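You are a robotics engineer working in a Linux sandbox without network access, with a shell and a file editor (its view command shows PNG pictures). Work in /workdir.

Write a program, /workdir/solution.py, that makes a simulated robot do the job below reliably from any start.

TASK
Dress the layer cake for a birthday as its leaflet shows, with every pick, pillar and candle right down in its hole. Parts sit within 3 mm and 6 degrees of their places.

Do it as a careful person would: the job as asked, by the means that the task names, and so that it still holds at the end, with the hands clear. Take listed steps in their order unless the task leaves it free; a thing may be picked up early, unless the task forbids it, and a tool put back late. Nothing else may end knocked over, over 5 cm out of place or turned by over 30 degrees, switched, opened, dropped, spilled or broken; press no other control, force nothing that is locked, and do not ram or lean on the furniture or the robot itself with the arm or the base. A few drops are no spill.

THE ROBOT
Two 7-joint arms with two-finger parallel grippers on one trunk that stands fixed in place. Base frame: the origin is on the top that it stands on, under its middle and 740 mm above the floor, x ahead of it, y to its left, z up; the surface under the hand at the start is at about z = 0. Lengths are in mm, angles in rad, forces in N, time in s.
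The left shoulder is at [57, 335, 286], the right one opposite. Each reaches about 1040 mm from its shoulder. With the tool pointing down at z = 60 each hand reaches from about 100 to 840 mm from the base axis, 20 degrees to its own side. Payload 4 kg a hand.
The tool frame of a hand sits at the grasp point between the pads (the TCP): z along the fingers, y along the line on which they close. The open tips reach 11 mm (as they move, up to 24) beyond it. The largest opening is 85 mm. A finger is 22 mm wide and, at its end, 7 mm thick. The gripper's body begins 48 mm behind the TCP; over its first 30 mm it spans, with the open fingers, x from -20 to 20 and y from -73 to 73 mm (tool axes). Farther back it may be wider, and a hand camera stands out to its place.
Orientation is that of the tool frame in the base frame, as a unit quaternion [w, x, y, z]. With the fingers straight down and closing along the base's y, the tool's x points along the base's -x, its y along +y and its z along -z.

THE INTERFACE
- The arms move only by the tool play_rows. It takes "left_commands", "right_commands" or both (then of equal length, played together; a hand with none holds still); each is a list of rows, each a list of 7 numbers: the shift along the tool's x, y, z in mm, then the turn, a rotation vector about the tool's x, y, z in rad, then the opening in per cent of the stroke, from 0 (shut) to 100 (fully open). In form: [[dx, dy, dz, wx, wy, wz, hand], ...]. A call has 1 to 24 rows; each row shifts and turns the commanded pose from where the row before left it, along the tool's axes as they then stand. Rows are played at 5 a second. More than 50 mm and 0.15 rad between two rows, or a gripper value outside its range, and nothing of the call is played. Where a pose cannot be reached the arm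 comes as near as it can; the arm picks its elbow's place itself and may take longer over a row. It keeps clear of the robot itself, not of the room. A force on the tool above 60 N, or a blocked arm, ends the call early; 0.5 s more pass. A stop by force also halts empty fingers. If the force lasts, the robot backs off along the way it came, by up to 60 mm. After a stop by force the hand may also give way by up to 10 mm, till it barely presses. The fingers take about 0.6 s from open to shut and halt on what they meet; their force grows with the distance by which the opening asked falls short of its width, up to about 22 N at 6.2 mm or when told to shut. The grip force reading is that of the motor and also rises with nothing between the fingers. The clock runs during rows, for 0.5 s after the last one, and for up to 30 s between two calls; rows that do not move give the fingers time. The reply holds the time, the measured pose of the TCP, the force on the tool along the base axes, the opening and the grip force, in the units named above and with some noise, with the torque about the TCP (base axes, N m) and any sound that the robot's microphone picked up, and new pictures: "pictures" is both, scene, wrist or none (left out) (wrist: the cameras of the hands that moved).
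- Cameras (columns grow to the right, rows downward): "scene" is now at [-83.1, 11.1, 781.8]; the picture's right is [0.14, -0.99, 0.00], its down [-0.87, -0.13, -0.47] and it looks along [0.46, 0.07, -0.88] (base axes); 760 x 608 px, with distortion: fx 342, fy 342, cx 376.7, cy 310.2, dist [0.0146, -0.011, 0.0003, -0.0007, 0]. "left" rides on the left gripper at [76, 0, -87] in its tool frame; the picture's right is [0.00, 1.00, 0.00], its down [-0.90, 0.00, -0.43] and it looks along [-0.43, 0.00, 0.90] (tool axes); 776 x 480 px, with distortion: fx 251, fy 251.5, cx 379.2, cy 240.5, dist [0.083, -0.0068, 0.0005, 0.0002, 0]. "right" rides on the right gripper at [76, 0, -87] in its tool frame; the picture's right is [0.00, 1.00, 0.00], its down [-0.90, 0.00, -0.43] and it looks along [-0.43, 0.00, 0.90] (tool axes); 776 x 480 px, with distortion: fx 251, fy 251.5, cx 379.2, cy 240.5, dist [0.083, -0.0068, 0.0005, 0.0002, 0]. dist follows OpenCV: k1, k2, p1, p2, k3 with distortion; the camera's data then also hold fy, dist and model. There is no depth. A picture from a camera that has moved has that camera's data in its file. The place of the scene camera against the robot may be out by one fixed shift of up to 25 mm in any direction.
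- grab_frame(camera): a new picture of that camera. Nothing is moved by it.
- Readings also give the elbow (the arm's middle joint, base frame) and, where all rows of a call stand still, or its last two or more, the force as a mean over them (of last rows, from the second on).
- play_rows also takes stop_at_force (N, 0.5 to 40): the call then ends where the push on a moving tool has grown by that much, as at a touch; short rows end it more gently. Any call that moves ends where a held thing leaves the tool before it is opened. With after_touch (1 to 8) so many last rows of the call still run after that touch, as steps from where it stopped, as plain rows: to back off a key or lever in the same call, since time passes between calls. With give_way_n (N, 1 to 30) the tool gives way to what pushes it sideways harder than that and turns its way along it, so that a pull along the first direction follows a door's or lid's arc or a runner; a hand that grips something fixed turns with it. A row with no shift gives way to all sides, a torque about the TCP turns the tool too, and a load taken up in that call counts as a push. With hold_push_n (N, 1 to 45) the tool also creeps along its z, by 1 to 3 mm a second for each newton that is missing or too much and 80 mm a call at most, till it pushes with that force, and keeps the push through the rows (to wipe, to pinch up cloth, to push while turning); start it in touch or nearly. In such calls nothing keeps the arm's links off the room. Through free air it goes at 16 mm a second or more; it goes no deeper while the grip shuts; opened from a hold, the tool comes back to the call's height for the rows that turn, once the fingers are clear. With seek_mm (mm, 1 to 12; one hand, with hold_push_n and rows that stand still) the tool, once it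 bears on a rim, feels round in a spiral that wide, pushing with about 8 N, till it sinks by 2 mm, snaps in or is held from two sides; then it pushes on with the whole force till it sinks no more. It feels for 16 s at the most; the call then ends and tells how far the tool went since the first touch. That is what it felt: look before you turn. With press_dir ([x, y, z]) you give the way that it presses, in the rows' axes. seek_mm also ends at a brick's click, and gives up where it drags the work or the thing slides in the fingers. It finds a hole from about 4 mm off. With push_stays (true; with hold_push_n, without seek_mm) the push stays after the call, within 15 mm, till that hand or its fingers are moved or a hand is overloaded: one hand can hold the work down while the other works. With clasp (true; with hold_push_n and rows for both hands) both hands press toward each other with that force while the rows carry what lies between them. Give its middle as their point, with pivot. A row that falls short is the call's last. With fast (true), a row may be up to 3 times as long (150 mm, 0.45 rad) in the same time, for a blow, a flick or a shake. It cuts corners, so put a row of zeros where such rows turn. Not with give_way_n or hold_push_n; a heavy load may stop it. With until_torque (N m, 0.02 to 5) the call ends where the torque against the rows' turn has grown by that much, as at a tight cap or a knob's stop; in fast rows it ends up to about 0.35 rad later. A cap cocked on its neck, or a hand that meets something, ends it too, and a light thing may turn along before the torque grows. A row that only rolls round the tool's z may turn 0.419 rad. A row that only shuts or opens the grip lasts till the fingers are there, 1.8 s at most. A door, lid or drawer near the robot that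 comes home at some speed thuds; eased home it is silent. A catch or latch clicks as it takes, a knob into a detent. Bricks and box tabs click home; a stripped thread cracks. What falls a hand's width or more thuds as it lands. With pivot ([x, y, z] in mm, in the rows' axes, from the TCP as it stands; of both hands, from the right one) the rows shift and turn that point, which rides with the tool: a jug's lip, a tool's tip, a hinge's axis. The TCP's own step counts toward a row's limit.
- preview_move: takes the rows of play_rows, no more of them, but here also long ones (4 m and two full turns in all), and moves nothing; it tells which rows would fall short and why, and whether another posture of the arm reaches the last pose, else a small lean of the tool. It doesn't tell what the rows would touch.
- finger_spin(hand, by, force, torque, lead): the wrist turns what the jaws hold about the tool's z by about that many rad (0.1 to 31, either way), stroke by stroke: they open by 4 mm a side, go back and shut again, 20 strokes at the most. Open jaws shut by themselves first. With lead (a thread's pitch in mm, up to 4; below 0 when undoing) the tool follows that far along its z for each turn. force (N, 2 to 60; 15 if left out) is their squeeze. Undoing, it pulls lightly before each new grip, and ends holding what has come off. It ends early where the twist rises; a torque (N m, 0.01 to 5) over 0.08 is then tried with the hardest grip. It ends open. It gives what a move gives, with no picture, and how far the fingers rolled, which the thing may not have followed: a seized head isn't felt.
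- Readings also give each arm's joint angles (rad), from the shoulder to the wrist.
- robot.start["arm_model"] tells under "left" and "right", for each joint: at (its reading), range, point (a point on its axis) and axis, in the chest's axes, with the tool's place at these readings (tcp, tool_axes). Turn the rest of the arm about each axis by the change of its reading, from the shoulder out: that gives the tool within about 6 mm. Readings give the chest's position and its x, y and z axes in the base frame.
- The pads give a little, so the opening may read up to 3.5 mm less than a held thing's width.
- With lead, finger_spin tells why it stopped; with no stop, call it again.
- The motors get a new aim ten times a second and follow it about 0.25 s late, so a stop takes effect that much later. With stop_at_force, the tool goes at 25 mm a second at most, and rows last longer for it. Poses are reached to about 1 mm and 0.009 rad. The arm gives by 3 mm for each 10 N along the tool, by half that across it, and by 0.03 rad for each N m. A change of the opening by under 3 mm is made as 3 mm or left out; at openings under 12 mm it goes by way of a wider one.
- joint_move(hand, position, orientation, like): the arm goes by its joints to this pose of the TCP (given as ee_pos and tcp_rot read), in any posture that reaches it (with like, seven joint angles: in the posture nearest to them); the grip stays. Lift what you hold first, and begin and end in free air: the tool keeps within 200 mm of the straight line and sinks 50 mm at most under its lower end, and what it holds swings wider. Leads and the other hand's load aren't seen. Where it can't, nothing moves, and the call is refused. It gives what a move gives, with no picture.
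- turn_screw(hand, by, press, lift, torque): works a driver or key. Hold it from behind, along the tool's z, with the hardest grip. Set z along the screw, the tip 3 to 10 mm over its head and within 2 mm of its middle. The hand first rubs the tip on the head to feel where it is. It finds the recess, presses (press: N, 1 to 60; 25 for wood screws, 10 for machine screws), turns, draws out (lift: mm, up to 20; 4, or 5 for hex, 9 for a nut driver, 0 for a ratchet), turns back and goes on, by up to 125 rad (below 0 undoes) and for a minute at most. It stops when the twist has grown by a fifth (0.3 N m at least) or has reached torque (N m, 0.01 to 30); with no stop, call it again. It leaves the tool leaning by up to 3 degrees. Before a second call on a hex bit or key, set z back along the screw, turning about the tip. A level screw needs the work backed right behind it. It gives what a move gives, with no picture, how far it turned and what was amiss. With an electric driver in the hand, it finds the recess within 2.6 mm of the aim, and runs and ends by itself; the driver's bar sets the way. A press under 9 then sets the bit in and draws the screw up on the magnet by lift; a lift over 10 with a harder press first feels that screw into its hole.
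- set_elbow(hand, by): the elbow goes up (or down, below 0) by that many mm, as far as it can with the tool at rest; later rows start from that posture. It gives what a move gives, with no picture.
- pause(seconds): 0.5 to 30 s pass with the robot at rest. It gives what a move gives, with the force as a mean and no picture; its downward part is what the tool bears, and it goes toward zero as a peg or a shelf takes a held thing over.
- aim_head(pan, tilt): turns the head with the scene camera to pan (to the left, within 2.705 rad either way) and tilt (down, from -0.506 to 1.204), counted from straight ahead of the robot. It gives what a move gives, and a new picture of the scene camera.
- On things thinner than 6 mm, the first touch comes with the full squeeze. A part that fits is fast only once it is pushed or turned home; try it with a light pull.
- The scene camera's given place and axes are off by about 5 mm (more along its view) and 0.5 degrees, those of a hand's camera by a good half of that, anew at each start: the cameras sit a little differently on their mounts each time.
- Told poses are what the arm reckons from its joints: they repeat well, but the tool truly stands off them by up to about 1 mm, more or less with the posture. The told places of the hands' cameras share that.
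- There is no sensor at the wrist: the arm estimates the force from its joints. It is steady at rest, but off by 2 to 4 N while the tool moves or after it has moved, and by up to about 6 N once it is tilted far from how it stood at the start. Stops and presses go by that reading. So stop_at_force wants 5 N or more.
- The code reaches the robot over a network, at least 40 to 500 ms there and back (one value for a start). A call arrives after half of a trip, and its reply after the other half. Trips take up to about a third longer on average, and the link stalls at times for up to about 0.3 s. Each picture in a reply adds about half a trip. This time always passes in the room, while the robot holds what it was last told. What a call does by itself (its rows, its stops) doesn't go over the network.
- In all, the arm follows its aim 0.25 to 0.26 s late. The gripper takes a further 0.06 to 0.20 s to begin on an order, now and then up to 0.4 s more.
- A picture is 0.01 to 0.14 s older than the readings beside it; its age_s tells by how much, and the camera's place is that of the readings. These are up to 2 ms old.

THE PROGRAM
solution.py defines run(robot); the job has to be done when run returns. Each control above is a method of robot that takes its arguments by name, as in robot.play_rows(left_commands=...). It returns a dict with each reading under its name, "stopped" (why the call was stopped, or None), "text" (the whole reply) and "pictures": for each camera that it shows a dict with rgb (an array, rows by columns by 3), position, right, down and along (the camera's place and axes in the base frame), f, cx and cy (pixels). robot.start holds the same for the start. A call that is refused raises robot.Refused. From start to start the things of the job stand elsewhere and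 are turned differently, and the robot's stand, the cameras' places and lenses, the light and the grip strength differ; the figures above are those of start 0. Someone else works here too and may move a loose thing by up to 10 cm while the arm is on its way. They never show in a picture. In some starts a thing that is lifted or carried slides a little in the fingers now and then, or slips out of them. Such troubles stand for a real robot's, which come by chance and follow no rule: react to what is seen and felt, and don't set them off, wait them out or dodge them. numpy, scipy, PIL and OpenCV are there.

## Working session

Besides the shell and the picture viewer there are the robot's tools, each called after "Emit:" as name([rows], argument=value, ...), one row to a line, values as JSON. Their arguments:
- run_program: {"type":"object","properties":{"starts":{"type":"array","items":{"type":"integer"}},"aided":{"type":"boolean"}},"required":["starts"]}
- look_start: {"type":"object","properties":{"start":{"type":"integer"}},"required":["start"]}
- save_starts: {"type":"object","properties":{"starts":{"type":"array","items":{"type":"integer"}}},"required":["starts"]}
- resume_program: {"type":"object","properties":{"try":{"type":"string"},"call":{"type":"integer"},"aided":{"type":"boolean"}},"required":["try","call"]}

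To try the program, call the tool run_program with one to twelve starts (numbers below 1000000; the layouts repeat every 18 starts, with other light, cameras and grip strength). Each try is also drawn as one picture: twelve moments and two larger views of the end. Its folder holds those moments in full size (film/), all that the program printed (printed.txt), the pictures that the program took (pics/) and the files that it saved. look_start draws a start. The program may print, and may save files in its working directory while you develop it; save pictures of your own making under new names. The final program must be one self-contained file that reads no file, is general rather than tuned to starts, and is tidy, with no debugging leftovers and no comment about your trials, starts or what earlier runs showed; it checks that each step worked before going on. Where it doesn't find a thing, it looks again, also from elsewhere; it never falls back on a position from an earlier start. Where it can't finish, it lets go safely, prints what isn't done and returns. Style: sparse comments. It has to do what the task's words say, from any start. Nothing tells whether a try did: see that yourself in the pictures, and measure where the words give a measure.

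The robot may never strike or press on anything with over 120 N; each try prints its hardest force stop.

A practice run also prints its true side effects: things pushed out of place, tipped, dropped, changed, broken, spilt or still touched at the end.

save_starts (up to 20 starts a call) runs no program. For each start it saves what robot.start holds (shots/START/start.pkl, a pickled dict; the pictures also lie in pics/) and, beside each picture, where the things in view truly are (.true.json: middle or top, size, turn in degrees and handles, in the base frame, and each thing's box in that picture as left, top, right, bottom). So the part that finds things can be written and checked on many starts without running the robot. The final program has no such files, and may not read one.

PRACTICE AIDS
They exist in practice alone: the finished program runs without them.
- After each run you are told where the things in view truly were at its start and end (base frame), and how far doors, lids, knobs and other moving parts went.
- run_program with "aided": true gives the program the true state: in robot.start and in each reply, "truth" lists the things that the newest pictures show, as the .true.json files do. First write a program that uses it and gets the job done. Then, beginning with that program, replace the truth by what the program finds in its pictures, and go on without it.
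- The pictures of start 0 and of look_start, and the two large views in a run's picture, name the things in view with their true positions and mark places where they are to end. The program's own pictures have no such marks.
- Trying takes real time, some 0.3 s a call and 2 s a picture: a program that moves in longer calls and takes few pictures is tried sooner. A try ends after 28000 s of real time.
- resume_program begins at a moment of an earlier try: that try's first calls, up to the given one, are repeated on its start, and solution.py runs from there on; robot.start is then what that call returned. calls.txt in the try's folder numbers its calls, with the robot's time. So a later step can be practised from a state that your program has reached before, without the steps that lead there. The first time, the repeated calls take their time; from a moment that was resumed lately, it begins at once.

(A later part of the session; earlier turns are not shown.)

```bash
cd /workdir && cat src/d_view.py
```

```text
# ---------------------------------------------------------------- pictures

def ramp(value, low, high):
    return np.clip((value - low) / (high - low), 0, 1)


def chroma(rgb):
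    logs = np.log(rgb + 12)
    return logs[..., 0] - logs[..., 1], logs[..., 1] - logs[..., 2]


def lookup(image, pixels):
    flat = pixels.reshape(-1, 2).astype(np.float32)
    padded = np.resize(flat, (len(flat) // 1000 + 1, 1000, 2))
    values = cv2.remap(image, padded, None, cv2.INTER_LINEAR, borderMode=cv2.BORDER_REPLICATE)
    return values.reshape((-1,) + image.shape[2:])[:len(flat)].reshape(pixels.shape[:-1] + image.shape[2:])


class Camera:
    """What has been learnt about a camera: how it sits on its mount, and its colour cast."""

    def __init__(self, name):
        self.name, self.mount, self.gain = name, np.eye(4), None
        self.doubt = 15.0 if name == "scene" else 3.0


class View:
    def __init__(self, camera, picture, arms):
        self.camera, self.raw = camera, picture["rgb"]
        self.told = frame(np.array(picture["position"], float), picture["along"], np.array(picture["right"], float))
        self.focal = np.array([picture["f"], picture.get("fy", picture["f"])])
        self.middle = np.array([picture["cx"], picture["cy"]])
        self.lens = np.array(picture.get("dist", np.zeros(5)), float)
        self.size = np.array(self.raw.shape[1::-1])
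        self.tools = {arm.name: arm.pose for arm in arms}
        self.robot = np.vstack([np.vstack([place_balls(arm.pose, hand_balls(round(arm.width))),
                                           limb_balls(arm.q, arm.side)]) for arm in arms])
        self.robot = self.robot[norm(self.robot[:, :3] - self.eye) > self.robot[:, 3] + 6]
        if camera.gain is None:
            camera.gain = self.grey_balance()

    @property
    def pose(self):
        return self.told @ self.camera.mount

    @property
    def eye(self):
        return self.pose[:3, 3]

    def local(self, points):
        pose = self.pose
        return (points - pose[:3, 3]) @ pose[:3, :3]

    def project(self, points):
        return self.pixels(self.local(points))

    def pixels(self, local):
        depth = np.maximum(local[..., 2], 1.0)
        x, y = local[..., 0] / depth, local[..., 1] / depth
        k1, k2, p1, p2, k3 = self.lens
        square = np.minimum(x * x + y * y, 6)
        radial = 1 + square * (k1 + square * (k2 + square * k3))
        return stack(x * radial + 2 * p1 * x * y + p2 * (square + 2 * x * x),
                     y * radial + 2 * p2 * x * y + p1 * (square + 2 * y * y)) * self.focal + self.middle

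    def scale(self, points):
        """Pixels to the mm."""
        return self.focal[0] / norm(points - self.eye)

    def frames(self, pixels):
        return (np.abs(pixels - self.size / 2) < self.size / 2 - 5).all(-1)

    def shows(self, points, things):
        """Which points are in the picture with neither the robot nor one of the things in front."""
        ray, far = unit(points - self.eye), norm(points - self.eye)
        centres = self.robot[:, :3] - self.eye
        along = np.clip(ray @ centres.T, 0, far[:, None] - 3)
        miss = (centres ** 2).sum(1) - 2 * along * (ray @ centres.T) + along ** 2
        seen = self.frames(self.project(points)) & (miss > (self.robot[:, 3] + 0.5) ** 2).all(1)
        back = np.minimum(2.5 + np.geomspace(2, 420, 26) - 2, far[seen, None] - 130).clip(2.5)
        probes = points[seen, None] - ray[seen, None] * back[..., None]
        seen[seen] = (distance(probes, things, far=1.0) > 0).all(1)
        return seen

    def grey_balance(self):
        """Gains that make the table's top grey; it is what most of the picture shows around the robot."""
        pixels = self.project(stack(*combos(np.arange(0, 520, 8), np.arange(-500, 500, 8)), 0))
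        colours = lookup(cv2.blur(self.raw, (3, 3)), pixels[self.frames(pixels)]).astype(float)
        colours = colours[colours.max(1) > 60]
        hues = stack(*chroma(colours))
        crowd = (norm(hues[::20, None] - hues) < 0.025).sum(1) * (norm(hues[::20]) < 0.28)
        grey = colours[norm(hues - hues[::20][crowd.argmax()]) < 0.04].mean(0)
        return (grey.mean() / grey).astype(np.float32)

    @property
    @functools.lru_cache(maxsize=6)
    def rgb(self):
        return cv2.GaussianBlur(self.raw * self.camera.gain, (0, 0), 0.7)

    def colour(self, name):
        """How much each pixel has a colour, from 0 to 1."""
        return self.colours[name] / np.float32(255)

    def colours(self):
        red, yellow = chroma(self.rgb)
        green, blue = self.rgb[..., 1], self.rgb[..., 2]
        scale = self.focal[0] / max(self.eye[2], 150)

        def bump(image, operation, size):
            kernel = np.ones((int(size * scale) | 1,) * 2, np.uint8)
            return cv2.morphologyEx(np.log(image + 12), operation, kernel)

        grey = ramp(yellow, 0.22, 0.15) * ramp(red, 0.28, 0.18) * ramp(red, -0.2, -0.1)
        stripes = ramp(bump(green, cv2.MORPH_BLACKHAT, 9), 0.08, 0.3)
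        golden = ramp(yellow, 0.3, 0.55) * ramp(red, 0.42, 0.3) * ramp(yellow - 2 * red, -0.05, 0.15)
        level = np.log(cv2.medianBlur(np.where(grey > 0.5, blue, np.median(blue[grey > 0.5])).clip(0, 255).astype(np.uint8),
                                      min(int(45 * scale), 99) | 1) + 12.0).astype(np.float32)
        maps = {"tan": ramp(yellow, 0.16, 0.23) * ramp(yellow, 0.9, 0.7) * ramp(red, 0, 0.04) * ramp(red, 0.52, 0.44),
                "orange": ramp(yellow, 0.53, 0.75) * ramp(red, 0.12, 0.21),
                "bee": ramp(cv2.GaussianBlur(golden, (0, 0), 1.8 * scale), 0.1, 0.45)
                * ramp(cv2.GaussianBlur(stripes, (0, 0), 2.5 * scale), 0.03, 0.2),
                "golden": golden,
                "white": grey * ramp(np.log(self.rgb[..., 0] + 12) - level, 0.03, 0.16),
                "blue": ramp(red, -0.1, -0.3),
                "line": stripes,
                "paper": ramp(red + yellow, 0.04, 0.09) * ramp(red + yellow, 0.3, 0.2),
                "table": ramp(red + yellow, 0.09, 0.04) * ramp(green, 40, 70)}
        return {name: (255 * image).astype(np.uint8) for name, image in maps.items()}

    def cover(self, things, margin=2.0):
        """Where the picture shows neither the robot nor one of the things."""
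        free = np.zeros(self.raw.shape[:2], np.uint8)
        free[4:-4, 4:-4] = 1
        sphere = np.vstack([ring(np.sin(a), np.cos(a), 8) for a in (-1.1, -0.4, 0.4, 1.1)])
        groups = [apply(t.pose, s.skin)[None] for t in things for s in t.kind.solids if s.half.max() < 500]
        for shapes in map(self.local, groups + [self.robot[:, None, :3] + sphere * (self.robot[:, None, 3:] + 1)]):
            ahead, pixels = shapes[..., 2] > 10, self.pixels(shapes).clip(-3e4, 3e4).round().astype(np.int32)
            for i in np.flatnonzero((ahead & (norm(shapes[..., :2]) < 2.5 * shapes[..., 2])).any(1)):
                cv2.fillConvexPoly(free, cv2.convexHull(pixels[i, ahead[i]]), 0)
        size = int(2 * margin * self.focal[0] / max(self.eye[2], 150)) | 1
        return cv2.erode(free, np.ones((size, size), np.uint8)).astype(np.float32)


# ---------------------------------------------------------------- fitting a thing to pictures

# The mix of red, green and blue in which each colour is brighter than what lies around it.
CONTRAST = {"white": (0.1, 0.2, 0.7), "dark": (-0.4, -0.4, -0.2), "tan": (0.5, 0, -0.7), "orange": (0.4, 0, -0.8),
            "bee": (0, -0.1, -0.9), "blue": (-0.9, -0.1, 0.1), "paper": (0.8, 0.2, -0.3), "line": (-0.5, -0.5, 0)}
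RIM_COLOURS = list(CONTRAST)


def facing(a, b, c):
    return unit(np.cross(b - a, c - a))


def outline(kind, pose, view, things):
    """The visible points on a thing's outline: own frame, normals in the picture, colours."""
    eye = apply(inv(pose), view.eye[None])[0]
    marks = [(points, colour) for points, colour in kind.marks if unit(eye - points[0]) @ facing(*points[:3]) > 0.35]
    rims = []
    for points, colour in [*kind.hulls, *marks]:
        local = view.local(apply(pose, points))
        if local[:, 2].min() < 15:
            return np.zeros((0, 3)), np.zeros((0, 2)), np.zeros(0, int)
        flat = local[:, :2] / local[:, 2:] * view.focal
        order = cv2.convexHull(flat.astype(np.float32), returnPoints=False)[:, 0]
        order = np.append(order, order[0])
        along = np.diff(flat[order], axis=0)
        rims.append((points[order], flat[order], unit(along[:, ::-1] * [1, -1]), np.cumsum(np.r_[0, norm(along)]), colour))
    found = []
    for index, (points, flat, _, length, colour) in enumerate(rims):
        count = int(np.clip(length[-1] / 2.5, 8, 110))
        at = np.interp((np.arange(count) + 0.5) * length[-1] / count, length, np.arange(len(length)))
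        side, part = at.astype(int), (at % 1)[:, None]
        here = flat[side] + part * (flat[side + 1] - flat[side])
        keep = np.full(count, colour is not None)
        for other, (_, rim, normals, _, tint) in enumerate(rims[:len(kind.hulls)]):
            if other != index and (index < len(kind.hulls) or tint is None):
                keep &= (here @ normals.T - (rim[:-1] * normals).sum(1)).max(1) > 0.7
        step = (points[side + 1] - points[side])[keep]
        found.append((points[side][keep] + part[keep] * step, unit(step),
                      np.full(keep.sum(), RIM_COLOURS.index(colour or "white"))))
    points, steps, colours = map(np.concatenate, zip(*found))
    seen = view.shows(apply(pose, points), things)
    points, steps = points[seen], steps[seen]
    along = view.project(apply(pose, points + 0.2 * steps)) - view.project(apply(pose, points))
    return points, unit(along[:, ::-1] * [1, -1]), colours[seen]


def find_edges(view, pixels, normals, colours, span):
    """How far along its normal each point's edge lies, in pixels, and how clear it is, from 0 to 1."""
    offsets = np.arange(-span - 2, span + 2.1, 0.5)
    profile = lookup(view.rgb, pixels[:, None] + normals[:, None] * offsets[:, None])
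    own = (profile * np.array(list(CONTRAST.values()))[colours, None]).sum(-1)
    response = np.maximum(own[:, 2:-4] - own[:, 4:-2], 0.3 * norm(profile[:, 2:-4] - profile[:, 4:-2]))
    lines = colours == RIM_COLOURS.index("line")
    response[lines] = (own[:, 3:-3] - (own[:, :-6] + own[:, 6:]) / 2)[lines].clip(0)
    offsets, rows = offsets[3:-3], np.arange(len(pixels))
    before, here, after = response[:, :-2], response[:, 1:-1], response[:, 2:]
    peaks = np.where((here >= before) & (here > after), here, 0)
    best = (np.sqrt(peaks) * np.exp(-(offsets[1:-1] / span) ** 2)).argmax(1)
    before, here, after = before[rows, best], here[rows, best], after[rows, best]
    offset = offsets[best + 1] + 0.25 * ((after - before) / np.maximum(2 * here - before - after, 1e-3)).clip(-1, 1)
    strength = (peaks[rows, best] / (0.035 * (profile.mean((1, 2)) + 25))) ** 2
    return offset, strength / (1 + strength)


def fit(kind, pose, views, things, doubt, carriers=None, exact=1, spans=(5, 4, 3, 2, 1.2, 0.8)):
    """Moves a pose till the outline lies on the edges in the views.

    doubt holds how far each of the pose's shifts and turns may be off. With carriers, one for each view,
    the pose counts from these. The first views, as many as exact says, count as true; the others may slip.
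    Returns the pose, the share of the outline that is matched, and how many points that rests on."""
    middle = shift(kind.centre)
    prior = pose @ middle
    carriers = carriers or [np.eye(4)] * len(views)
    slips = np.zeros((len(views), 3))
    slip_doubt = np.repeat([0.1 if i < exact else view.camera.doubt for i, view in enumerate(views)], 3)
    stiffness = np.diag(1 / np.concatenate([doubt, slip_doubt]) ** 2)
    axes = np.kron(np.eye(2), pose[:3, :3])
    stiffness[:6, :6] = axes.T @ stiffness[:6, :6] @ axes
    matched = count = 0
    for span in spans:
        square = stiffness.copy()
        force = -stiffness @ np.concatenate([untwist(inv(prior) @ pose @ middle), slips.ravel()])
        matched = count = 0
        for i, view in enumerate(views):
            world = shift(slips[i]) @ carriers[i] @ pose
            points, normals, colours = outline(kind, world, view, things)
            if len(points) < 6:
                continue
            places = apply(world, points)
            pixels = view.project(places)
            scale = view.scale(places.mean(0))
            reach = max(span * scale, 1.5)
            offset, clear = find_edges(view, pixels, normals, colours, reach)
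            slope = np.einsum("knp,np->nk", view.project(places + 0.1 * np.eye(3)[:, None]) - pixels, normals) / 0.1
            own = slope @ world[:3, :3]
            jacobian = np.zeros((len(points), len(square)))
            jacobian[:, :3], jacobian[:, 3:6] = own, np.cross(points - kind.centre, own)
            jacobian[:, 6 + 3 * i:9 + 3 * i] = slope
            weight = clear / (1 + (offset / (0.4 * reach)) ** 2) / (0.5 + 0.3 * reach) ** 2
            square += jacobian.T @ (jacobian * weight[:, None])
            force += jacobian.T @ (weight * offset)
            matched += (clear * np.exp(-(offset / (0.7 + 0.35 * scale)) ** 2)).sum()
            count += len(points)
        step = np.linalg.solve(square, force)
        pose = pose @ middle @ twist(step[:6]) @ inv(middle)
        slips += step[6:].reshape(-1, 3)
    return pose, matched / max(count, 1), count


def standing(doubt, turning=0.3):
    return np.array([doubt, doubt, 0.05, 0.001, 0.001, turning])


def loose(doubt, turning):
    return np.array([doubt] * 3 + [turning] * 3)


def dots_of(kind, pose):
    """A bee that stands shows its wings, while its spike is hidden or in the shade."""
    return STANDING_BEE_DOTS if kind is BEE and pose[2, 2] > 0.9 else kind.dots


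def agreement(kind, pose, view, things):
    """How well the colours in a view speak for a pose, from -1 to 1, and the share that it shows."""
    vote = shown = 0
    for points, colour, weight in dots_of(kind, pose):
        points = apply(pose, points)
        seen = view.shows(points, things)
        vote += weight * (seen * (2 * lookup(view.colour(colour), view.project(points)) - 1)).mean()
        shown += abs(weight) * seen.mean()
    return vote / (shown + 0.05), shown / sum(abs(weight) for _, _, weight in dots_of(kind, pose))


class Evidence:
    """What some views tell about the places that the known things above a level leave free."""

    def __init__(self, views, things, level=0):
        self.views, self.free = views, [view.cover([thing for thing in things if thing.centre[2] > level]) for view in views]

    def sharpness(self, points):
        """For each view, the pixels to the mm with which it shows each point."""
        sharp = []
        for view, free in zip(self.views, self.free):
            local = view.local(points)
            steep = ramp(unit(view.eye - points)[..., 2], 0.3, 0.75)
            sharp.append(lookup(free, view.pixels(local)) * view.scale(points) * steep * (local[..., 2] > 20))
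        return np.array(sharp)

    def vote(self, dots, poses, most=99):
        """How well the colours speak for each of the poses."""
        middles = poses[:, :3, 3]
        weights = self.sharpness(np.vstack([apply(poses[::len(poses) // 20 + 1], d[0]).reshape(-1, 3) for d in dots])).mean(1)
        total, trust = np.zeros(len(middles)), 1e-6
        for i in np.argsort(-weights)[:most]:
            view = self.views[i]
            for points, colour, weight in dots:
                signed = (2 * view.colour(colour) - 1) * self.free[i]
                total += weights[i] * weight * lookup(signed, view.project(apply(poses, points))).mean(1)
            trust += weights[i]
        return total / trust / sum(abs(d[2]) for d in dots)

    def share(self, colour, level, floor):
        """A map of how much of a colour shows at some height over a floor."""
        points = floor.points * [1, 1, 0] + level * Z
        weights = self.sharpness(points) ** 2
        total = sum(w * lookup(view.colour(colour), view.project(points)) for w, view in zip(weights, self.views))
        return floor.picture(total / (weights.sum(0) + 0.02))

    def spots(self, colour, radius, level, floor):
        """The middles and strengths of the patches of a colour, best first."""
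        share = cv2.GaussianBlur(self.share(colour, level, floor), (0, 0), 0.6 * radius / floor.step)
        peaks = (share == ndimage.maximum_filter(share, int(2 * radius / floor.step) + 1))[floor.inside]
        share = share[floor.inside]
        peaks = np.flatnonzero(peaks & (share > 0.13))
        return [(floor.points[i] * [1, 1, 0] + level * Z, share[i]) for i in peaks[np.argsort(-share[peaks])]]


class Floor:
    """A grid over a level surface on which things may lie."""
    step = 3.0

    def __init__(self, level, holds):
        cells = stack(*np.meshgrid(np.arange(-260, 760, self.step), np.arange(-720, 720, self.step)), level)
        self.level, self.inside = level, holds(cells)
        self.points = cells[self.inside]

    def picture(self, values):
        image = np.zeros(self.inside.shape, np.float32)
        image[self.inside] = values
        return image


# For each kind: the colour, radius and own place of the patch by which it is spotted, how far off that may be,
# and the ways in which it can rest, the usual ones first: tilt, roll and the height of the patch.
SPOTTING = {
    PLATE: ("orange", 70, PLATE_TOP, 21, [(0, 0, PLATE_TOP)]),
    BIG_RACK: ("tan", 65, 42, 36, [(0, 0, 42)]),
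    SMALL_RACK: ("tan", 42, 28, 36, [(0, 0, 28)]),
    HEXAGON: ("tan", 24, HEX_TOP, 12, [(0, 0, HEX_TOP)]),
    HIVE: ("orange", 14, 18, 6, [(0, 0, 18), (95, 0, 15.3)]),
    BEE: ("bee", 9, 39, 6, [(90, 90, 8), (79, 90, 8.5), (135, 90, 8), (180, 0, 8), (70, 0, 14.3), (90, 0, 14), (0, 0, 11)]),
    PILLAR: ("white", 10, 55, 30, [(91.4, 0, 10.6)]),
    HOLDER: ("white", 7, 25, 6, [(90, 0, 7.6), (180, 0, 8)]),
    CANDLE: ("blue", 6, 25, 18, [(90, 0, 4)]),
}


def resting_poses(kind, level):
    """For each way in which a thing can rest on a surface, its poses with its spotted patch above the origin."""
    _, _, spot, _, rests = SPOTTING[kind]
    for tilt, roll, up in rests:
        period = 360 if tilt % 180 else 360 / (kind.symmetry or 360)
        lying = shift((level + up) * Z) @ turn("y", rad(tilt)) @ turn("z", rad(roll)) @ shift(-spot * Z)
        if lying[2, 3] > -2:
            yield turn("z", rad(np.arange(0, period, min(15, 350 / kind.radius)))) @ lying


def merit_of(match, vote, count):
    """How sure a pose is by its outline and its colours; colour alone is not enough."""
    return min((match + vote) / 2, 1.3 * match) * count / (count + 15)


def identify(kind, place, level, evidence, things, guesses=()):
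    """The merit and the best pose of a kind of thing at a spotted patch."""
    def judge(pose, doubt, rarity):
        pose, match, count = fit(kind, pose, views, things, doubt)
        return merit_of(match, evidence.vote(dots_of(kind, pose), pose[None], 3)[0], count) - rarity, pose

    _, radius, spot, window, rests = SPOTTING[kind]
    sharp = evidence.sharpness(place * [1, 1, 0] + ring(level + min(radius, spot), radius, 8)).mean(1)
    views = [evidence.views[i] for i in np.argsort(-sharp)[:4] if sharp[i] > 0.4 * sharp.max()]
    steps = np.linspace(-window, window, min(2 * window // 3 + 1, 13))
    shifts = shift(grid(steps, steps, 0) + place * [1, 1, 0])[:, None]
    groups = [(shifts @ turns).reshape(-1, 4, 4) for turns in resting_poses(kind, level)]
    poses, ways = np.concatenate(groups), np.repeat(np.arange(len(groups)), [len(group) for group in groups])
    votes = np.concatenate([evidence.vote(dots_of(kind, group[0]), group, 3) for group in groups]) - 0.02 * ways
    found = [(0, None)] + [judge(pose, standing(4), -0.03) for pose in guesses]
    for _ in range(2 + len(rests)):
        best = votes.argmax()
        if votes[best] > 0.05:
            found.append(judge(poses[best], standing(4), 0.008 * ways[best]))
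        votes[(ways == ways[best]) & (norm(poses[:, :3, 2] - poses[best, :3, 2]) < 0.5)] = -1
    found.sort(key=lambda pair: -pair[0])
    if kind in (BEE, HOLDER, PILLAR, CANDLE) and found[0][0] < 0.6:
        found += [judge(pose, np.array([4, 4, 2, 0.3, 0.3, 0.3]), 0.08) for _, pose in found[:3] if pose is not None]
    return max(found, key=lambda pair: pair[0])


def find_ring(view, centre, radius):
    """The pixel at the middle of the white ring round a hole near centre, or None."""
    steps = np.arange(-66, 67) / 3
    across = stack(*np.meshgrid(steps, steps), 0)
    patch = lookup(view.rgb, view.project(centre + across)) @ np.float32([-0.3, 0, 1])
    trim = 66 - int(3 * radius + 6)
    far = norm(across[trim:-trim, trim:-trim])
    match = cv2.matchTemplate(patch, ((far < radius) & (far > radius - 3.3)).astype(np.float32), cv2.TM_CCOEFF_NORMED)
    _, quality, _, corner = cv2.minMaxLoc(match)
    centre = centre + np.append(np.subtract(corner, trim) / 3, 0)
    spokes = ring(0, 1, 48)
    for span in (2.5, 1.5):
        radii = radius + np.linspace(-span, span, 31)
        blue = lookup(view.rgb, view.project(centre + spokes[:, None] * radii[:, None]))[..., 2]
        fall = np.maximum(-np.gradient(blue, axis=1), 0) ** 3 + 1e-9
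        edge = fall @ radii / fall.sum(1)
        circle = least_squares(lambda c: spokes[:, :2] @ c[:2] + c[2] - edge, [0, 0, radius], loss="soft_l1", f_scale=0.1)
        centre, radius = centre + np.append(circle.x[:2], 0), circle.x[2]
    return view.project(centre) if quality > 0.5 and np.abs(circle.fun).mean() < 0.25 else None


def rings_in(view, cake, things):
    """Pairs of a hole's place on the cake and the pixel where it shows."""
    pairs = []
    for holes, radius in ((PILLAR_HOLES, 10.4), (BEE_HOLES, 6.4)):
        for hole, centre in zip(holes, apply(cake, holes)):
            if unit(view.eye - centre)[2] > 0.55 and view.shows(centre + ring(0, radius + 3, 8), things).all():
                pixel = find_ring(view, centre, radius)
                if pixel is not None:
                    pairs.append((hole, pixel))
    return pairs


def calibrate(camera, views, cake, things, doubt):
    """Finds how a camera sits, and with it the cake; doubt is that of both. Returns the cake's pose."""
    for _ in range(2):
        sights = [(view, *map(np.array, zip(*pairs))) for view in views if (pairs := rings_in(view, cake, things))]
        if sum(len(holes) for _, holes, _ in sights) < 3 * len(views):
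            raise Trouble(f"the {camera.name} camera does not show the cake's holes")

        def misfit(change):
            camera.mount = twist(change[:6])
            errors = [(view.project(apply(cake @ twist(change[6:]), holes)) - pixels).ravel() / 0.3
                      for view, holes, pixels in sights]
            return np.concatenate(errors + [change / doubt])

        change = least_squares(misfit, np.zeros(12), x_scale=doubt, loss="soft_l1").x
        if np.percentile(np.abs(misfit(change)[:-12]), 85) > 5:
            raise Trouble(f"the pictures of the {camera.name} camera don't agree")
        cake = cake @ twist(change[6:])
    return cake
```

```bash
cd /workdir && cat src/e_arm.py src/f_plan.py
```

```text
# ---------------------------------------------------------------- moving an arm

TRAVEL_HEIGHT = 110.0
BERTH = 50.0
TOUCH_FORCE = 3.0
WIGGLE = 1.7


class Arm:
    def __init__(self, robot, name, things):
        self.robot, self.name, self.things = robot, name, things
        self.side = 1 if name == "left" else -1
        self.other = None
        self.opening = 20.0
        self.held = self.grip = self.use = None
        self.tries = 0
        self.random = np.random.default_rng(1)
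        self.read(robot.start)
        self.aim = self.pose

    def read(self, reply):
        self.pose = shift(reply[self.name + "_ee_pos"])
        self.pose[:3, :3] = Rotation.from_quat(np.roll(reply[self.name + "_tcp_rot"], -1)).as_matrix()
        self.q = np.array(reply[self.name + "_joint angles"], float)
        self.width = reply[self.name + "_gripper_width"]
        self.force = np.array(reply[self.name + "_ft_force"], float)
        if self.held:
            self.held.pose = self.pose @ self.grip

    def call(self, control, **arguments):
        try:
            reply = getattr(self.robot, control)(**arguments)
        except self.robot.Refused as refusal:
            raise NoWay(f"{control} was refused: {refusal}") from refusal
        self.read(reply)
        self.other.read(reply)
        if reply["stopped"]:
            self.aim = self.pose
        return reply

    def hold(self, thing, use):
        self.held, self.use, self.tries = thing, use, 0
        self.grip = squared(thing.kind, inv(self.pose) @ thing.pose, self.width)

    def rows(self, poses):
        """The rows through the poses. They count from the last aim, unless the arm is far off that."""
        error = untwist(inv(self.aim) @ self.pose)
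        if norm(error[:3]) > 3 or norm(error[3:]) > 0.02:
            self.aim = self.pose
        steps = untwist(inv(np.concatenate([self.aim[None], poses[:-1]])) @ poses)
        self.aim = poses[-1]
        return np.c_[steps, np.full(len(steps), 100 * self.opening / STROKE)].tolist()

    def play(self, poses, **options):
        """Plays a row to each pose; returns why that was stopped, if it was.

        A light hold is at times told as lost; the move then goes on."""
        for _ in range(len(poses) // 24 + 8):
            stopped = self.call("play_rows", **{self.name + "_commands": self.rows(poses[:24])}, **options)["stopped"]
            if not stopped:
                poses = poses[24:]
            elif "left the tool" in stopped and all(arm.width > 2 for arm in (self, self.other) if arm.held):
                first = norm(untwist(inv(self.pose) @ poses[:24]) * [1, 1, 1, 300, 300, 300]).argmin()
                poses = np.concatenate([line(self.pose, poses[first]), poses[first + 1:]])
                continue
            if stopped or not len(poses):
                break
        return stopped

    def follow(self, poses, **options):
        stopped = self.play(poses, **options)
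        if stopped or norm(self.pose[:3, 3] - poses[-1, :3, 3]) > 8:
            raise Trouble(f"the {self.name} arm did not get there: {stopped}")

    def move(self, goal, step=40.0, **options):
        self.follow(line(self.pose, goal, step), **options)

    def above(self, pose, least=0):
        """The nearest pose straight above that is in free air."""
        poses = shift(np.arange(least, 260, 10)[:, None] * Z) @ pose
        hand, things = self.hand(poses), [thing for thing in self.obstacles() if thing.kind is not TRUNK]
        gaps = np.minimum(room(hand, things), height(hand) - TRAVEL_HEIGHT + 20)
        return poses[np.argmax(gaps.clip(max=22) - 0.03 * np.arange(len(poses)))]

    def rise(self):
        """Goes straight up into free air, or as far as the joints allow."""
        poses = line(self.pose, self.above(self.pose), 20)
        in_reach = slack(track(self.q, self.side, poses)) > min(0.1, slack(self.q) - 0.05)
        poses = poses[np.logical_and.accumulate(in_reach)]
        if len(poses) and poses[-1, 2, 3] > self.pose[2, 3] + 1:
            self.follow(poses)

    def settle(self, goal, level, within, steps=7):
        """Corrects the aim till the hand truly stands at some level over a goal; returns the aim for the goal."""
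        tip = (self.grip[:3, 3] if self.held else finger_reach(self.opening) * Z)[None]
        for _ in range(steps):
            miss = (apply(goal, tip) - apply(self.pose, tip))[0] + level * Z
            if norm(miss * [1, 1, 0.5]) < within:
                break
            self.follow((shift(0.6 * miss) @ self.aim)[None])
        note("   settle", _, miss.round(2))  #dev
        return shift(-level * Z) @ self.aim

    def lower(self, goal, depth, wiggle):
        """Steps down into a hole, most finely at its rim and its end; returns the height at which the hand is borne.

        With wiggle, each step just under the rim is a small circle."""
        rim = np.arange(depth + 4.2, max(depth - 5, 2), -0.8)
        forces = []
        for level in np.r_[rim, np.arange(rim[-1] - 2, 2.5, -2), np.arange(2, -0.5, -0.8)]:
            circle = ring(level, WIGGLE, 8)[:8 * (wiggle and rim[-1] <= level < depth)]
            stopped = self.play(shift(np.vstack([circle, level * Z])) @ goal)
            limit = TOUCH_FORCE + 1.5 * (2 < level < rim[-1])
            if stopped or len(forces) > 1 and self.force[2] > np.median(forces[:5]) + limit:
                note("   felt %.1f" % level, np.round(forces, 1), self.force, untwist(inv(self.aim) @ self.pose)[:3], stopped)  #dev
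                break
            forces.append(self.force[2])
        else: note("   free", np.round(forces, 1), self.force, untwist(inv(self.aim) @ self.pose)[:3])  #dev
        return level

    def stay(self):
        return [0.0] * 6 + [100 * self.opening / STROKE]

    def set_opening(self, width):
        self.opening = float(np.clip(width, 0, STROKE))
        self.call("play_rows", **{self.name + "_commands": [self.stay()] * 2})

    def hand(self, poses):
        """Balls for the hand and for what it holds."""
        balls = hand_balls(round(self.width if self.held else self.opening))
        if self.held:
            balls = np.vstack([balls, place_balls(self.grip, self.held.kind.balls)])
        return place_balls(poses, balls)

    def bulk(self, q):
        return np.concatenate([self.hand(links(q, self.side)[-1]), limb_balls(q, self.side)], -2)

    def obstacles(self, *but):
        return [t for t in self.things if t not in (self.held, self.other.held) + but]

    def limb_room(self, q):
        """The clearance of the links, also that of the hand from its own upper arm."""
        limbs, hand = limb_balls(q, self.side), self.hand(links(q, self.side)[-1])[..., PAD_BALLS::3, None, :]
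        own = norm(hand[..., :3] - limbs[..., None, 8:, :3]) - hand[..., 3] - limbs[..., None, 8:, 3]
        return np.minimum.reduce([room(limbs[..., :11, :], self.obstacles()), height(limbs) - 100, own.min((-1, -2))])

    def free_room(self, q, shared=True):
        """The clearance of the whole arm on its travels; shared counts the other arm in."""
        hand = self.hand(links(q, self.side)[-1])
        gap = np.minimum.reduce([self.limb_room(q), room(hand, self.obstacles()), height(hand) - TRAVEL_HEIGHT + 20])
        return np.minimum(gap, ball_gap(self.bulk(q), self.other.bulk(self.other.q)) - 10) if shared else gap

    def can_follow(self, q, poses, shared=False):
        """Whether the joints and links allow the straight ways through the poses."""
        if len(poses) < 2:
            return np.ones(q.shape[:-1], bool)
        path = track(q, self.side, polyline(poses))
        gap = self.limb_room(path)
        if shared:
            gap = np.minimum(gap, ball_gap(self.bulk(path)[..., ::2, :], limb_balls(self.other.q, -self.side)) - 10)
        return (slack(path).min(0) > 0.17) & (gap.min(0) > 5)

    def awkwardness(self, poses):
        q = postures(poses, self.side)
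        return (strain(q, self.side) + 0.35 * np.abs(q - self.q).max(-1)).min(-1)

    def posture_for(self, poses, shared=False):
        """The best posture at the first of the poses from which the others can be followed."""
        q = postures(poses[0], self.side)
        q = pull(q[slack(q) > 0.17], self.side, poses[0])
        if len(q):
            q = q[self.free_room(q, shared) > 8]
        if len(q):
            q = q[self.can_follow(q, poses, shared)]
        return q[np.argmin(strain(q, self.side) + 0.3 * norm(q - self.q))] if len(q) else None

    def fill(self, way):
        """For each leg of a route, the postures along it, a row apart."""
        legs = []
        for start, end in zip(way, way[1:]):
            tools = links(np.linspace(start, end, 30), self.side)[-1]
            steps = untwist(inv(tools[:-1]) @ tools[1:])
            length = np.cumsum(np.r_[0, np.maximum(norm(steps[:, :3]) / 44, norm(steps[:, 3:]) / 0.13) + 1e-6])
            marks = np.linspace(0, length[-1], int(length[-1]) + 2)[1:]
            legs.append(start + np.interp(marks, length, np.linspace(0, 1, 30))[:, None] * (end - start))
        return legs

    def gives_berth(self, ends, path):
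        """Whether a path keeps off all things, and well off the cake and the leaflet, but near its ends."""
        tools = links(np.vstack([ends, path]), self.side)[-1]
        hand, away = self.hand(tools), norm(tools[:, None, :3, 3] - tools[:2, :3, 3])
        shunned = [thing for thing in self.obstacles() if thing.placed or thing.kind is LEAFLET]
        return all((gaps > (gaps[:2] - 3 + 0.3 * away).min(1).clip(max=most)).all()
                   for gaps, most in ((room(hand, shunned), BERTH), (room(hand, self.obstacles()), 20)))

    def route(self, poses, shared):
        """The legs of a way through free air along which the joints can run evenly."""
        goal = self.posture_for(poses, shared)
        if goal is not None:
            ends = np.array([self.q, goal])
            margin = min(20, self.free_room(ends, shared).min() - 3)
            tools = links(ends, self.side)[-1]
            vias = [ends[:0]]
            for away in (70 * Z, 150 * Z, 230 * Z, -100 * tools[:, :3, 2], 70 * Z - 100 * tools[:, :3, 2]):
                clear = track(ends, self.side, shift(np.linspace(0, 1, 4)[1:, None, None] * away) @ tools)[-1]
                vias += [clear[:1], clear[1:], clear]
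            random = ends.mean(0) + self.random.normal(size=(300, 7)) * np.linspace(0.15, 0.8, 300)[:, None]
            for i, via in enumerate(random[slack(random) > 0.17][:150]):
                vias.append(np.array([clear[0], via, clear[1]]) if i % 2 else via[None])
            for via in vias:
                if not len(via) or slack(via).min() > 0.17 and self.free_room(via, shared).min() > margin:
                    legs = self.fill([self.q, *via, goal])
                    path = np.vstack(legs)
                    if all(self.gives_berth(ends, part) and self.free_room(part, shared).min() > margin
                           for part in (path[::-5], path)):
                        return legs
        raise NoWay(f"the {self.name} arm finds no way")

    def rows_serve(self, start, path, poses):
        """Whether rows, in which the elbow goes its own way, do as well as the postures of a path."""
        if not len(path):
            return True
        real = track(start, self.side, links(path, self.side)[-1])
        return (slack(real).min() > min(0.17, slack(start) - 0.02)
                and self.free_room(real).min() > min(12, self.free_room(np.array([start, path[-1]])).min() - 6)
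                and strain(real[-1], self.side) < strain(path[-1], self.side) + 0.6
                and self.can_follow(real[-1], poses, True))

    def travel(self, poses, shared=False):
        """Goes through free air to the first of the poses, ready to follow the others.

        The other arm makes way, unless shared says that it has to stay."""
        if not shared:
            path = np.vstack([self.q, *self.route(poses, False)])
            ahead = track(path[-1], self.side, polyline(poses)) if len(poses) > 1 else path[:0]
            self.other.make_way(self.bulk(np.vstack([path, ahead]))[:, PAD_BALLS:].reshape(-1, 4))
        legs = self.route(poses, True)
        path = np.vstack(legs)
        tools = np.concatenate([links(path[:-1], self.side)[-1], poses[:1]])
        if not self.rows_serve(self.q, path, poses):
            apart = np.flatnonzero(ball_gap(self.hand(tools), self.other.hand(self.other.pose)) > 55)
            if not len(apart) or not self.rows_serve(path[apart[-1]], path[apart[-1] + 1:], poses):
                raise NoWay(f"the {self.name} arm has no room to swing")
            if apart[0]:
                self.follow(tools[:apart[0] + 1])
            for i in np.cumsum([len(leg) for leg in legs]) - 1:
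                if apart[0] < i < apart[-1]:
                    self.swing(path[i])
            self.swing(path[apart[-1]])
            tools = tools[min(apart[-1] + 1, len(tools) - 1):]
        self.follow(tools)

    def try_travel(self, poses, shared=False):
        try:
            self.travel(poses, shared)
        except NoWay:
            return False
        return True

    def swing(self, q):
        tool = links(q, self.side)[-1]
        quaternion = np.roll(Rotation.from_matrix(tool[:3, :3]).as_quat(), 1)
        stopped = self.call("joint_move", hand=self.name, position=tool[:3, 3].tolist(),
                            orientation=quaternion.tolist(), like=q.tolist())["stopped"]
        if stopped:
            raise Trouble(f"the {self.name} arm was stopped: {stopped}")
        self.aim = tool

    def make_way(self, swept):
        """Gets as far out of some balls as it can."""
        swept = swept[np.unique(np.round(swept / 25), axis=0, return_index=True)[1]]
        now = ball_gap(self.bulk(self.q), swept)
        if now > 45:
            return
        bearing, far, z, roll = combos(rad(np.arange(-20, 130, 20)) * self.side, (340, 440), (230, 340, 450), rad([0, 90, -90]))
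        places = (shoulder(self.side) + heading(bearing) * far[:, None]) * [1, 1, 0] + Z * z[:, None]
        poses = frame(places, -Z, self.pose[:3, 0] + 1e-3 * X) @ turn("z", roll)
        q = postures(poses, self.side)
        cost = strain(q, self.side) + np.abs(q - self.q).max(-1)
        gaps = ball_gap(self.bulk(q[np.arange(len(q)), cost.argmin(1)])[:, ::2], swept)
        cost = cost.min(1) + np.maximum(90 - gaps, 0) / 15 + 50 * (gaps < now + 10)
        any(self.try_travel(poses[i:i + 1], True) for i in np.argsort(cost)[:40] if cost[i] < 50)


# ---------------------------------------------------------------- choosing grips

# How far above its lower end the finger tips hold a part from the top, and its width there.
TOP_GRIP = {BEE: (33, 16), HOLDER: (21.5, 15), PILLAR: (70, 22), CANDLE: (31, 8),
            HIVE: (5, 32), HEXAGON: (14, 50), PLATE: (40, 12)}
# The stretches of the axis by which a lying part can be taken, and its width there.
STEMS = {BEE: [(4, 26, 4)], HOLDER: [(4, 18, 4), (21, 30, 15)], PILLAR: [(7, 35, 12), (42, 79, 16)],
         CANDLE: [(1, 48, 8)], HIVE: [(2, 22, 32)]}
# How far each part goes into what bears it.
DEPTH = {BEE: 26, PILLAR: 35, PLATE: 9.5, HEXAGON: 4.5, HIVE: 14, HOLDER: 18, CANDLE: 12}
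# How much wider than a part the fingers open.
PLAY = 9
CAMERA_IN_HAND = frame(np.array([76.4, 0, -86.7]), (-0.4305, 0, 0.9025), Y)


def has_flats(kind, width):
    """Whether pads that are so far apart lie on faces of a part, and so set its turn about its axis."""
    return kind is HEXAGON or kind is BEE and width > 12


def is_askew(kind, width):
    """Whether the pads bear on the edges of a bee's body."""
    return kind is BEE and width > TOP_GRIP[BEE][1] + 0.3


def squared(kind, grip, width):
    """A part's pose in the hand as flat pads leave it: midway between them, with its axis along them."""
    level = (finger_reach(width) * Z - 6 * Z - grip[:3, 3]) @ grip[:3, 2]
    held, axis = apply(grip, level * Z[None])[0] * [1, 0, 1], grip[:3, 2] * [1, 0, 1]
    return frame(held, axis, np.cross(Y, axis) if has_flats(kind, width) else grip[:3, 0]) @ shift(-level * Z)


def top_grips(kind, tilts=(0,)):
    """Poses of the tool in the part's frame, and how poor each hold is."""
    level, width = TOP_GRIP[kind]
    count = kind.symmetry if kind in (BEE, HEXAGON) else 24
    roll, tilt = combos(np.arange(count) * 2 * np.pi / count, rad(tilts))
    inset = 4 + 8 * np.abs(np.sin(tilt))
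    return (turn("z", roll) @ shift(Z * (level + inset + 3 * np.abs(tilt))[:, None]) @ turn("y", np.pi + tilt)
            @ shift(Z * (inset - finger_reach(width))[:, None])), 5 * np.abs(tilt)


def side_grips(thing, low, high, width):
    """Poses of the tool across a stretch of a part's stem, no lower than the table allows, and how poor each hold is."""
    pitches = rad(np.arange(-60, 91, 7.5)) - wrap(np.arcsin(thing.pose[2, 2].clip(-1, 1)), rad(7.5))
    roll, pitch, level, depth = combos(rad(np.arange(-180, 180, 7.5)), pitches, np.linspace(low - 6, high, 20), (4, 7, 10, 13))
    poses = (frame(thing.pose[:3, 3], thing.pose[:3, 2], Z + 1e-3 * X) @ turn("z", roll) @ shift(level[:, None] * Z)
             @ turn("y", pitch - np.pi / 2) @ shift((depth - finger_reach(width))[:, None] * Z))
    poses, pitch, level, depth = (values[poses[:, 2, 2] < -0.45] for values in (poses, pitch, level, depth))
    back = (height(place_balls(poses, hand_balls(width + PLAY)[:PAD_BALLS])) - 0.4).clip(max=0) / poses[:, 2, 2]
    poses, along = poses @ shift(-back[:, None] * Z), np.arange(low + 0.5, high) - level[:, None]
    across, behind = along * np.cos(pitch)[:, None], (depth - back)[:, None] - along * np.sin(pitch)[:, None]
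    contact = (((np.abs(across) < 10) & (behind < 35)) * ramp(behind, 1, 7)).sum(1)
    cost = 14 / contact.clip(1) + 2 * (1 + poses[:, 2, 2]) + np.abs(poses[:, 2, 1])
    keep = np.flatnonzero((contact > 3.5) & ((back < 3) | (depth == 4)))
    keep = keep[np.argsort(cost[keep] + 3 * np.random.default_rng(thing.failures).random(len(keep)))[:2500]]
    poses, cost = poses[keep], cost[keep]
    wider = [Thing(Kind("", [solid]), thing.pose) for solid in thing.kind.solids if solid.half[0] > width / 2 + 1]
    free = np.minimum(*(room(place_balls(poses, hand_balls(width + extra)), wider, 5.0) for extra in (0, PLAY)))
    poses, cost = poses[free > 1.2], (cost + 1.5 / free.clip(1))[free > 1.2]
    return np.concatenate([poses, poses @ turn("z", np.pi)]), np.tile(cost, 2)


def receiving_grips(kind, grip, width):
    """The top grips that one hand can take while the other holds the part with a grip of some width."""
    grips, giver = top_grips(kind)[0], place_balls(inv(grip), hand_balls(round(width)))
    for back, extra in ((0, 0), (0, 2 * PLAY), (15, 2 * PLAY)):
        grips = grips[ball_gap(place_balls(grips @ shift(-back * Z), hand_balls(TOP_GRIP[kind][1] + extra)), giver) > 1.5]
    return grips


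def lane(poses, width, things):
    """The clearance of the hand on its way down to each of the poses, and in closing there; the tips may graze the table."""
    opened = place_balls(poses, hand_balls(width + PLAY))
    gaps = [room(place_balls(poses, hand_balls(width)[:PAD_BALLS]), things, 15.0), 15 * height(opened)]
    return np.min(gaps + [room(opened + [0, 0, up, 0], things, 15.0) for up in (0, 25, 70)], 0)


def is_hidden(point, poses, things):
    """Whether things stand between a point and the camera of a hand at each of the poses."""
    eyes = (poses @ CAMERA_IN_HAND)[:, None, :3, 3]
    return distance(point + unit(eyes - point) * np.arange(15, 100, 8.0)[:, None], things).min(1) < 6


def rank(arms, thing, poses, costs, width):
    """The arms and grips that have room at a part, about the best first."""
    down = poses[:, 2, 2] < -0.45
    poses, costs = poses[down], costs[down]
    unseen = ramp(apply(inv(poses), thing.centre[None])[:, 0, 0], 0, -10)
    costs = costs + 0.6 * unseen + 0.3 * arms[0].random.random(len(poses))
    costs = costs + 0.5 * np.array([arm.awkwardness(poses) for arm in arms])
    order = np.argsort(costs.min(0))[:(costs.min(0) < 25).sum()]
    things, waiting = arms[0].obstacles(thing), []
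    for first in range(0, len(order), 150):
        batch = order[first:first + 150]
        hidden = is_hidden(thing.centre, shift(35 * Z) @ poses[batch], things)
        for i, gap, extra in zip(batch, lane(poses[batch], width, things), 0.5 * hidden):
            waiting += [(cost + extra + 6 / gap, i, arm.name) for cost, arm in zip(costs[:, i], arms) if gap > 1 and cost < 25]
        waiting.sort()
        bound = costs[:, batch[-1]].min() + 0.8 if first + 150 < len(order) else np.inf
        while waiting and waiting[0][0] < bound:
            _, i, name = waiting.pop(0)
            yield next(arm for arm in arms if arm.name == name), poses[i]


def pick_plans(arms, thing, seat, spared):
    """Arms, grips and widths for a part, and whether it can then be placed, handed over or only moved.

    The spared arm is to place it only if the other one can't."""
    def from_top(tilts):
        poses, costs = top_grips(kind, tilts)
        for arm, pose in rank(arms, thing, thing.pose @ poses, costs, TOP_GRIP[kind][1]):
            fits = arm is not spared and len(placings(arm, inv(pose) @ thing.pose, thing, seat))
            yield arm, pose, TOP_GRIP[kind][1], "place" if fits else "move"

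    def from_side(group):
        for low, high, width in STEMS.get(kind, ()) if group else ():
            for arm, pose in itertools.islice(rank(group, thing, *side_grips(thing, low, high, width), width), 200):
                fits = arm in givers and len(receiving_grips(kind, inv(pose) @ thing.pose, width))
                yield arm, pose, width, "hand over" if fits else "move"

    kind, makeshifts = thing.kind, []
    givers = [arm for arm in arms if len(placings(arm.other, inv(top_grips(kind)[0][0]), thing, seat))]
    if spared in givers:
        givers = [spared]
    else:
        spared = None
    for plan in itertools.chain(from_top([0, -15, 15, -30, 30]), from_side(givers), from_top([-45, 45, -60, 60])):
        if plan[-1] == "move":
            makeshifts.append(plan)
        else:
            yield plan
    yield from makeshifts
    yield from from_side([arm for arm in arms if arm not in givers])


def crampedness(spots, thing, things):
    """How poor some places on the table are for taking a part from."""
    gaps = distance(spots + 10 * Z, things, far=200.0) - thing.kind.radius
    stands = norm(np.abs(spots[:, :2]) - shoulder(1)[:2])
    return ramp(norm(spots), 420, 720) * 3 + 6 * (ramp(spots[:, 0], 240, -200) + ramp(stands, 260, 60) + ramp(gaps, 60, -20))


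def pushes(thing, things, table):
    """The shifts, best first, that take a part over the table to where it has more room."""
    bearing, far = combos(rad(np.arange(0, 360, 15)), (30, 55, 80, 110))
    shifts = heading(bearing) * far[:, None]
    gaps = room(place_balls(shift(np.linspace(0, 1, 10)[:, None, None] * shifts) @ thing.pose, thing.kind.balls), things)
    ends = thing.centre * [1, 1, 0] + shifts
    off_table = np.array([norm(table.points[::3] - end).min() for end in (ends + 30 * heading(bearing))])
    costs = crampedness(ends, thing, things) + far / 80 + (gaps[0].clip(max=1) - gaps.min(0)).clip(0) / 1.5
    costs += np.random.default_rng(thing.failures).random(len(costs)) * (0.5 + thing.failures / 3)
    behind = thing.spot * [1, 1, 0] + 8 * Z - heading(bearing)[:, None] * np.arange(10, 70, 4.0)[:, None]
    finger = behind[np.arange(len(behind)), (distance(behind, [thing]) > 7).argmax(1)]
    return [shifts[i] for i in np.argsort(costs) if off_table[i] < 15 and distance(finger[i], things) > 3]


def push_plans(arms, thing, table):
    """The part, arms and ways on which shut fingers come down behind it, push it and leave."""
    things, hand = arms[0].obstacles(thing), hand_balls(0)
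    bearing, lean, roll = combos(rad(np.arange(0, 360, 20)), rad([5, 20, 35, 48, 60]), rad(np.arange(0, 360, 30)))
    tools = turn("z", bearing) @ turn("y", np.pi + lean) @ turn("z", roll)
    pads = place_balls(tools, hand[:PAD_BALLS])
    low = pads[..., 2:3] < height(pads)[:, None, None] + 7
    foot = (pads[..., :3] * low).sum(1) / low.sum(1)
    tools = shift((thing.spot - foot) * [1, 1, 0] + (2.5 - height(pads))[:, None] * Z) @ tools
    tools = tools[height(place_balls(tools, hand[PAD_BALLS:])) > 4]
    costs = np.array([arm.awkwardness(tools) for arm in arms])
    tools, costs = tools[costs.min(0) < 25], costs[:, costs.min(0) < 25]
    for push, aside in itertools.product(pushes(thing, things, table)[:40], (0, 9, -9)):
        backs = np.arange(10, 80, 4.0)
        starts = shift(aside * np.cross(Z, unit(push)) - backs[:, None, None] * unit(push)) @ tools
        clear = room(place_balls(starts, hand[::2]), [thing], 6.0) > 4
        back, start = backs[clear.argmax(0)], starts[clear.argmax(0), np.arange(len(tools))]
        end = shift(push + (back - 14).clip(4, 22)[:, None] * unit(push)) @ start
        ways = np.array([shift(35 * Z) @ start, start, end, shift(35 * Z) @ end])
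        ways = np.concatenate([ways[:1] @ shift(-70 * Z), ways, ways[-1:] @ shift(-70 * Z)])
        gaps = room(place_balls(ways[:3], hand), [thing], 15.0).min(0) - 1
        for pose in [*ways, *(ways[1:] + ways[:-1]) / 2, *np.linspace(start, end, 18)]:
            gaps[gaps > 1.5] = np.minimum(gaps[gaps > 1.5], room(place_balls(pose[gaps > 1.5], hand), things, 15.0))
        raking = (-tools[:, :3, 2] @ unit(push)).clip(0)
        totals = 0.5 * costs + back / 20 + 4 * raking ** 2 + 6 / gaps.clip(0.1) + 50 * ((gaps <= 1.5) | ~clear.any(0))
        for a, i in zip(*np.unravel_index(np.argsort(totals, None)[:min(8, (totals < 25).sum())], totals.shape)):
            yield thing, arms[a], ways[:, i]


def placings(arm, grip, thing, seat):
    """The poses, best first, in which an arm that has this grip can hold a part on its seat."""
    count = thing.kind.symmetry or 24
    poses = seat @ turn("z", np.arange(count) * 2 * np.pi / count) @ inv(grip)
    things = arm.obstacles(thing)
    gaps = lane(poses, TOP_GRIP[thing.kind][1], things)
    hidden = is_hidden(seat[:3, 3] + DEPTH[thing.kind] * Z, poses, things)
    costs = arm.awkwardness(poses) + 8 / gaps.clip(0.1) + 2 * hidden
    return poses[np.argsort(costs)[:(costs < 30).sum()]]


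def meetings(giver, taker, grips, cake):
    """Poses of both hands at which the taker can get the part from the giver, best first."""
    count = 8000
    parts = twist(np.c_[giver.random.uniform((200, -220, 170), (480, 220, 330), (count, 3)),
                        Rotation.random(count, giver.random).as_rotvec()])
    gives, takes = parts @ inv(giver.grip), parts @ grips[giver.random.integers(len(grips), size=count)]
    keep = ((gives[:, 2, 2] < 0.1) & (takes[:, 2, 2] < 0.1) & ((takes[:, 1, 2] - gives[:, 1, 2]) * giver.side > 0.8)
            & (distance(parts[:, :3, 3], giver.obstacles(), far=80.0) > 70))
    parts, gives, takes = parts[keep], gives[keep], takes[keep]
    cost = (giver.awkwardness(gives) + taker.awkwardness(takes) + parts[:, 2, 3] / 200
            + ramp(norm(parts[:, :2, 3] - cake.pose[:2, 3]), 160, 110))
    return [(gives[i], takes[i]) for i in np.argsort(cost)[:60]]
```

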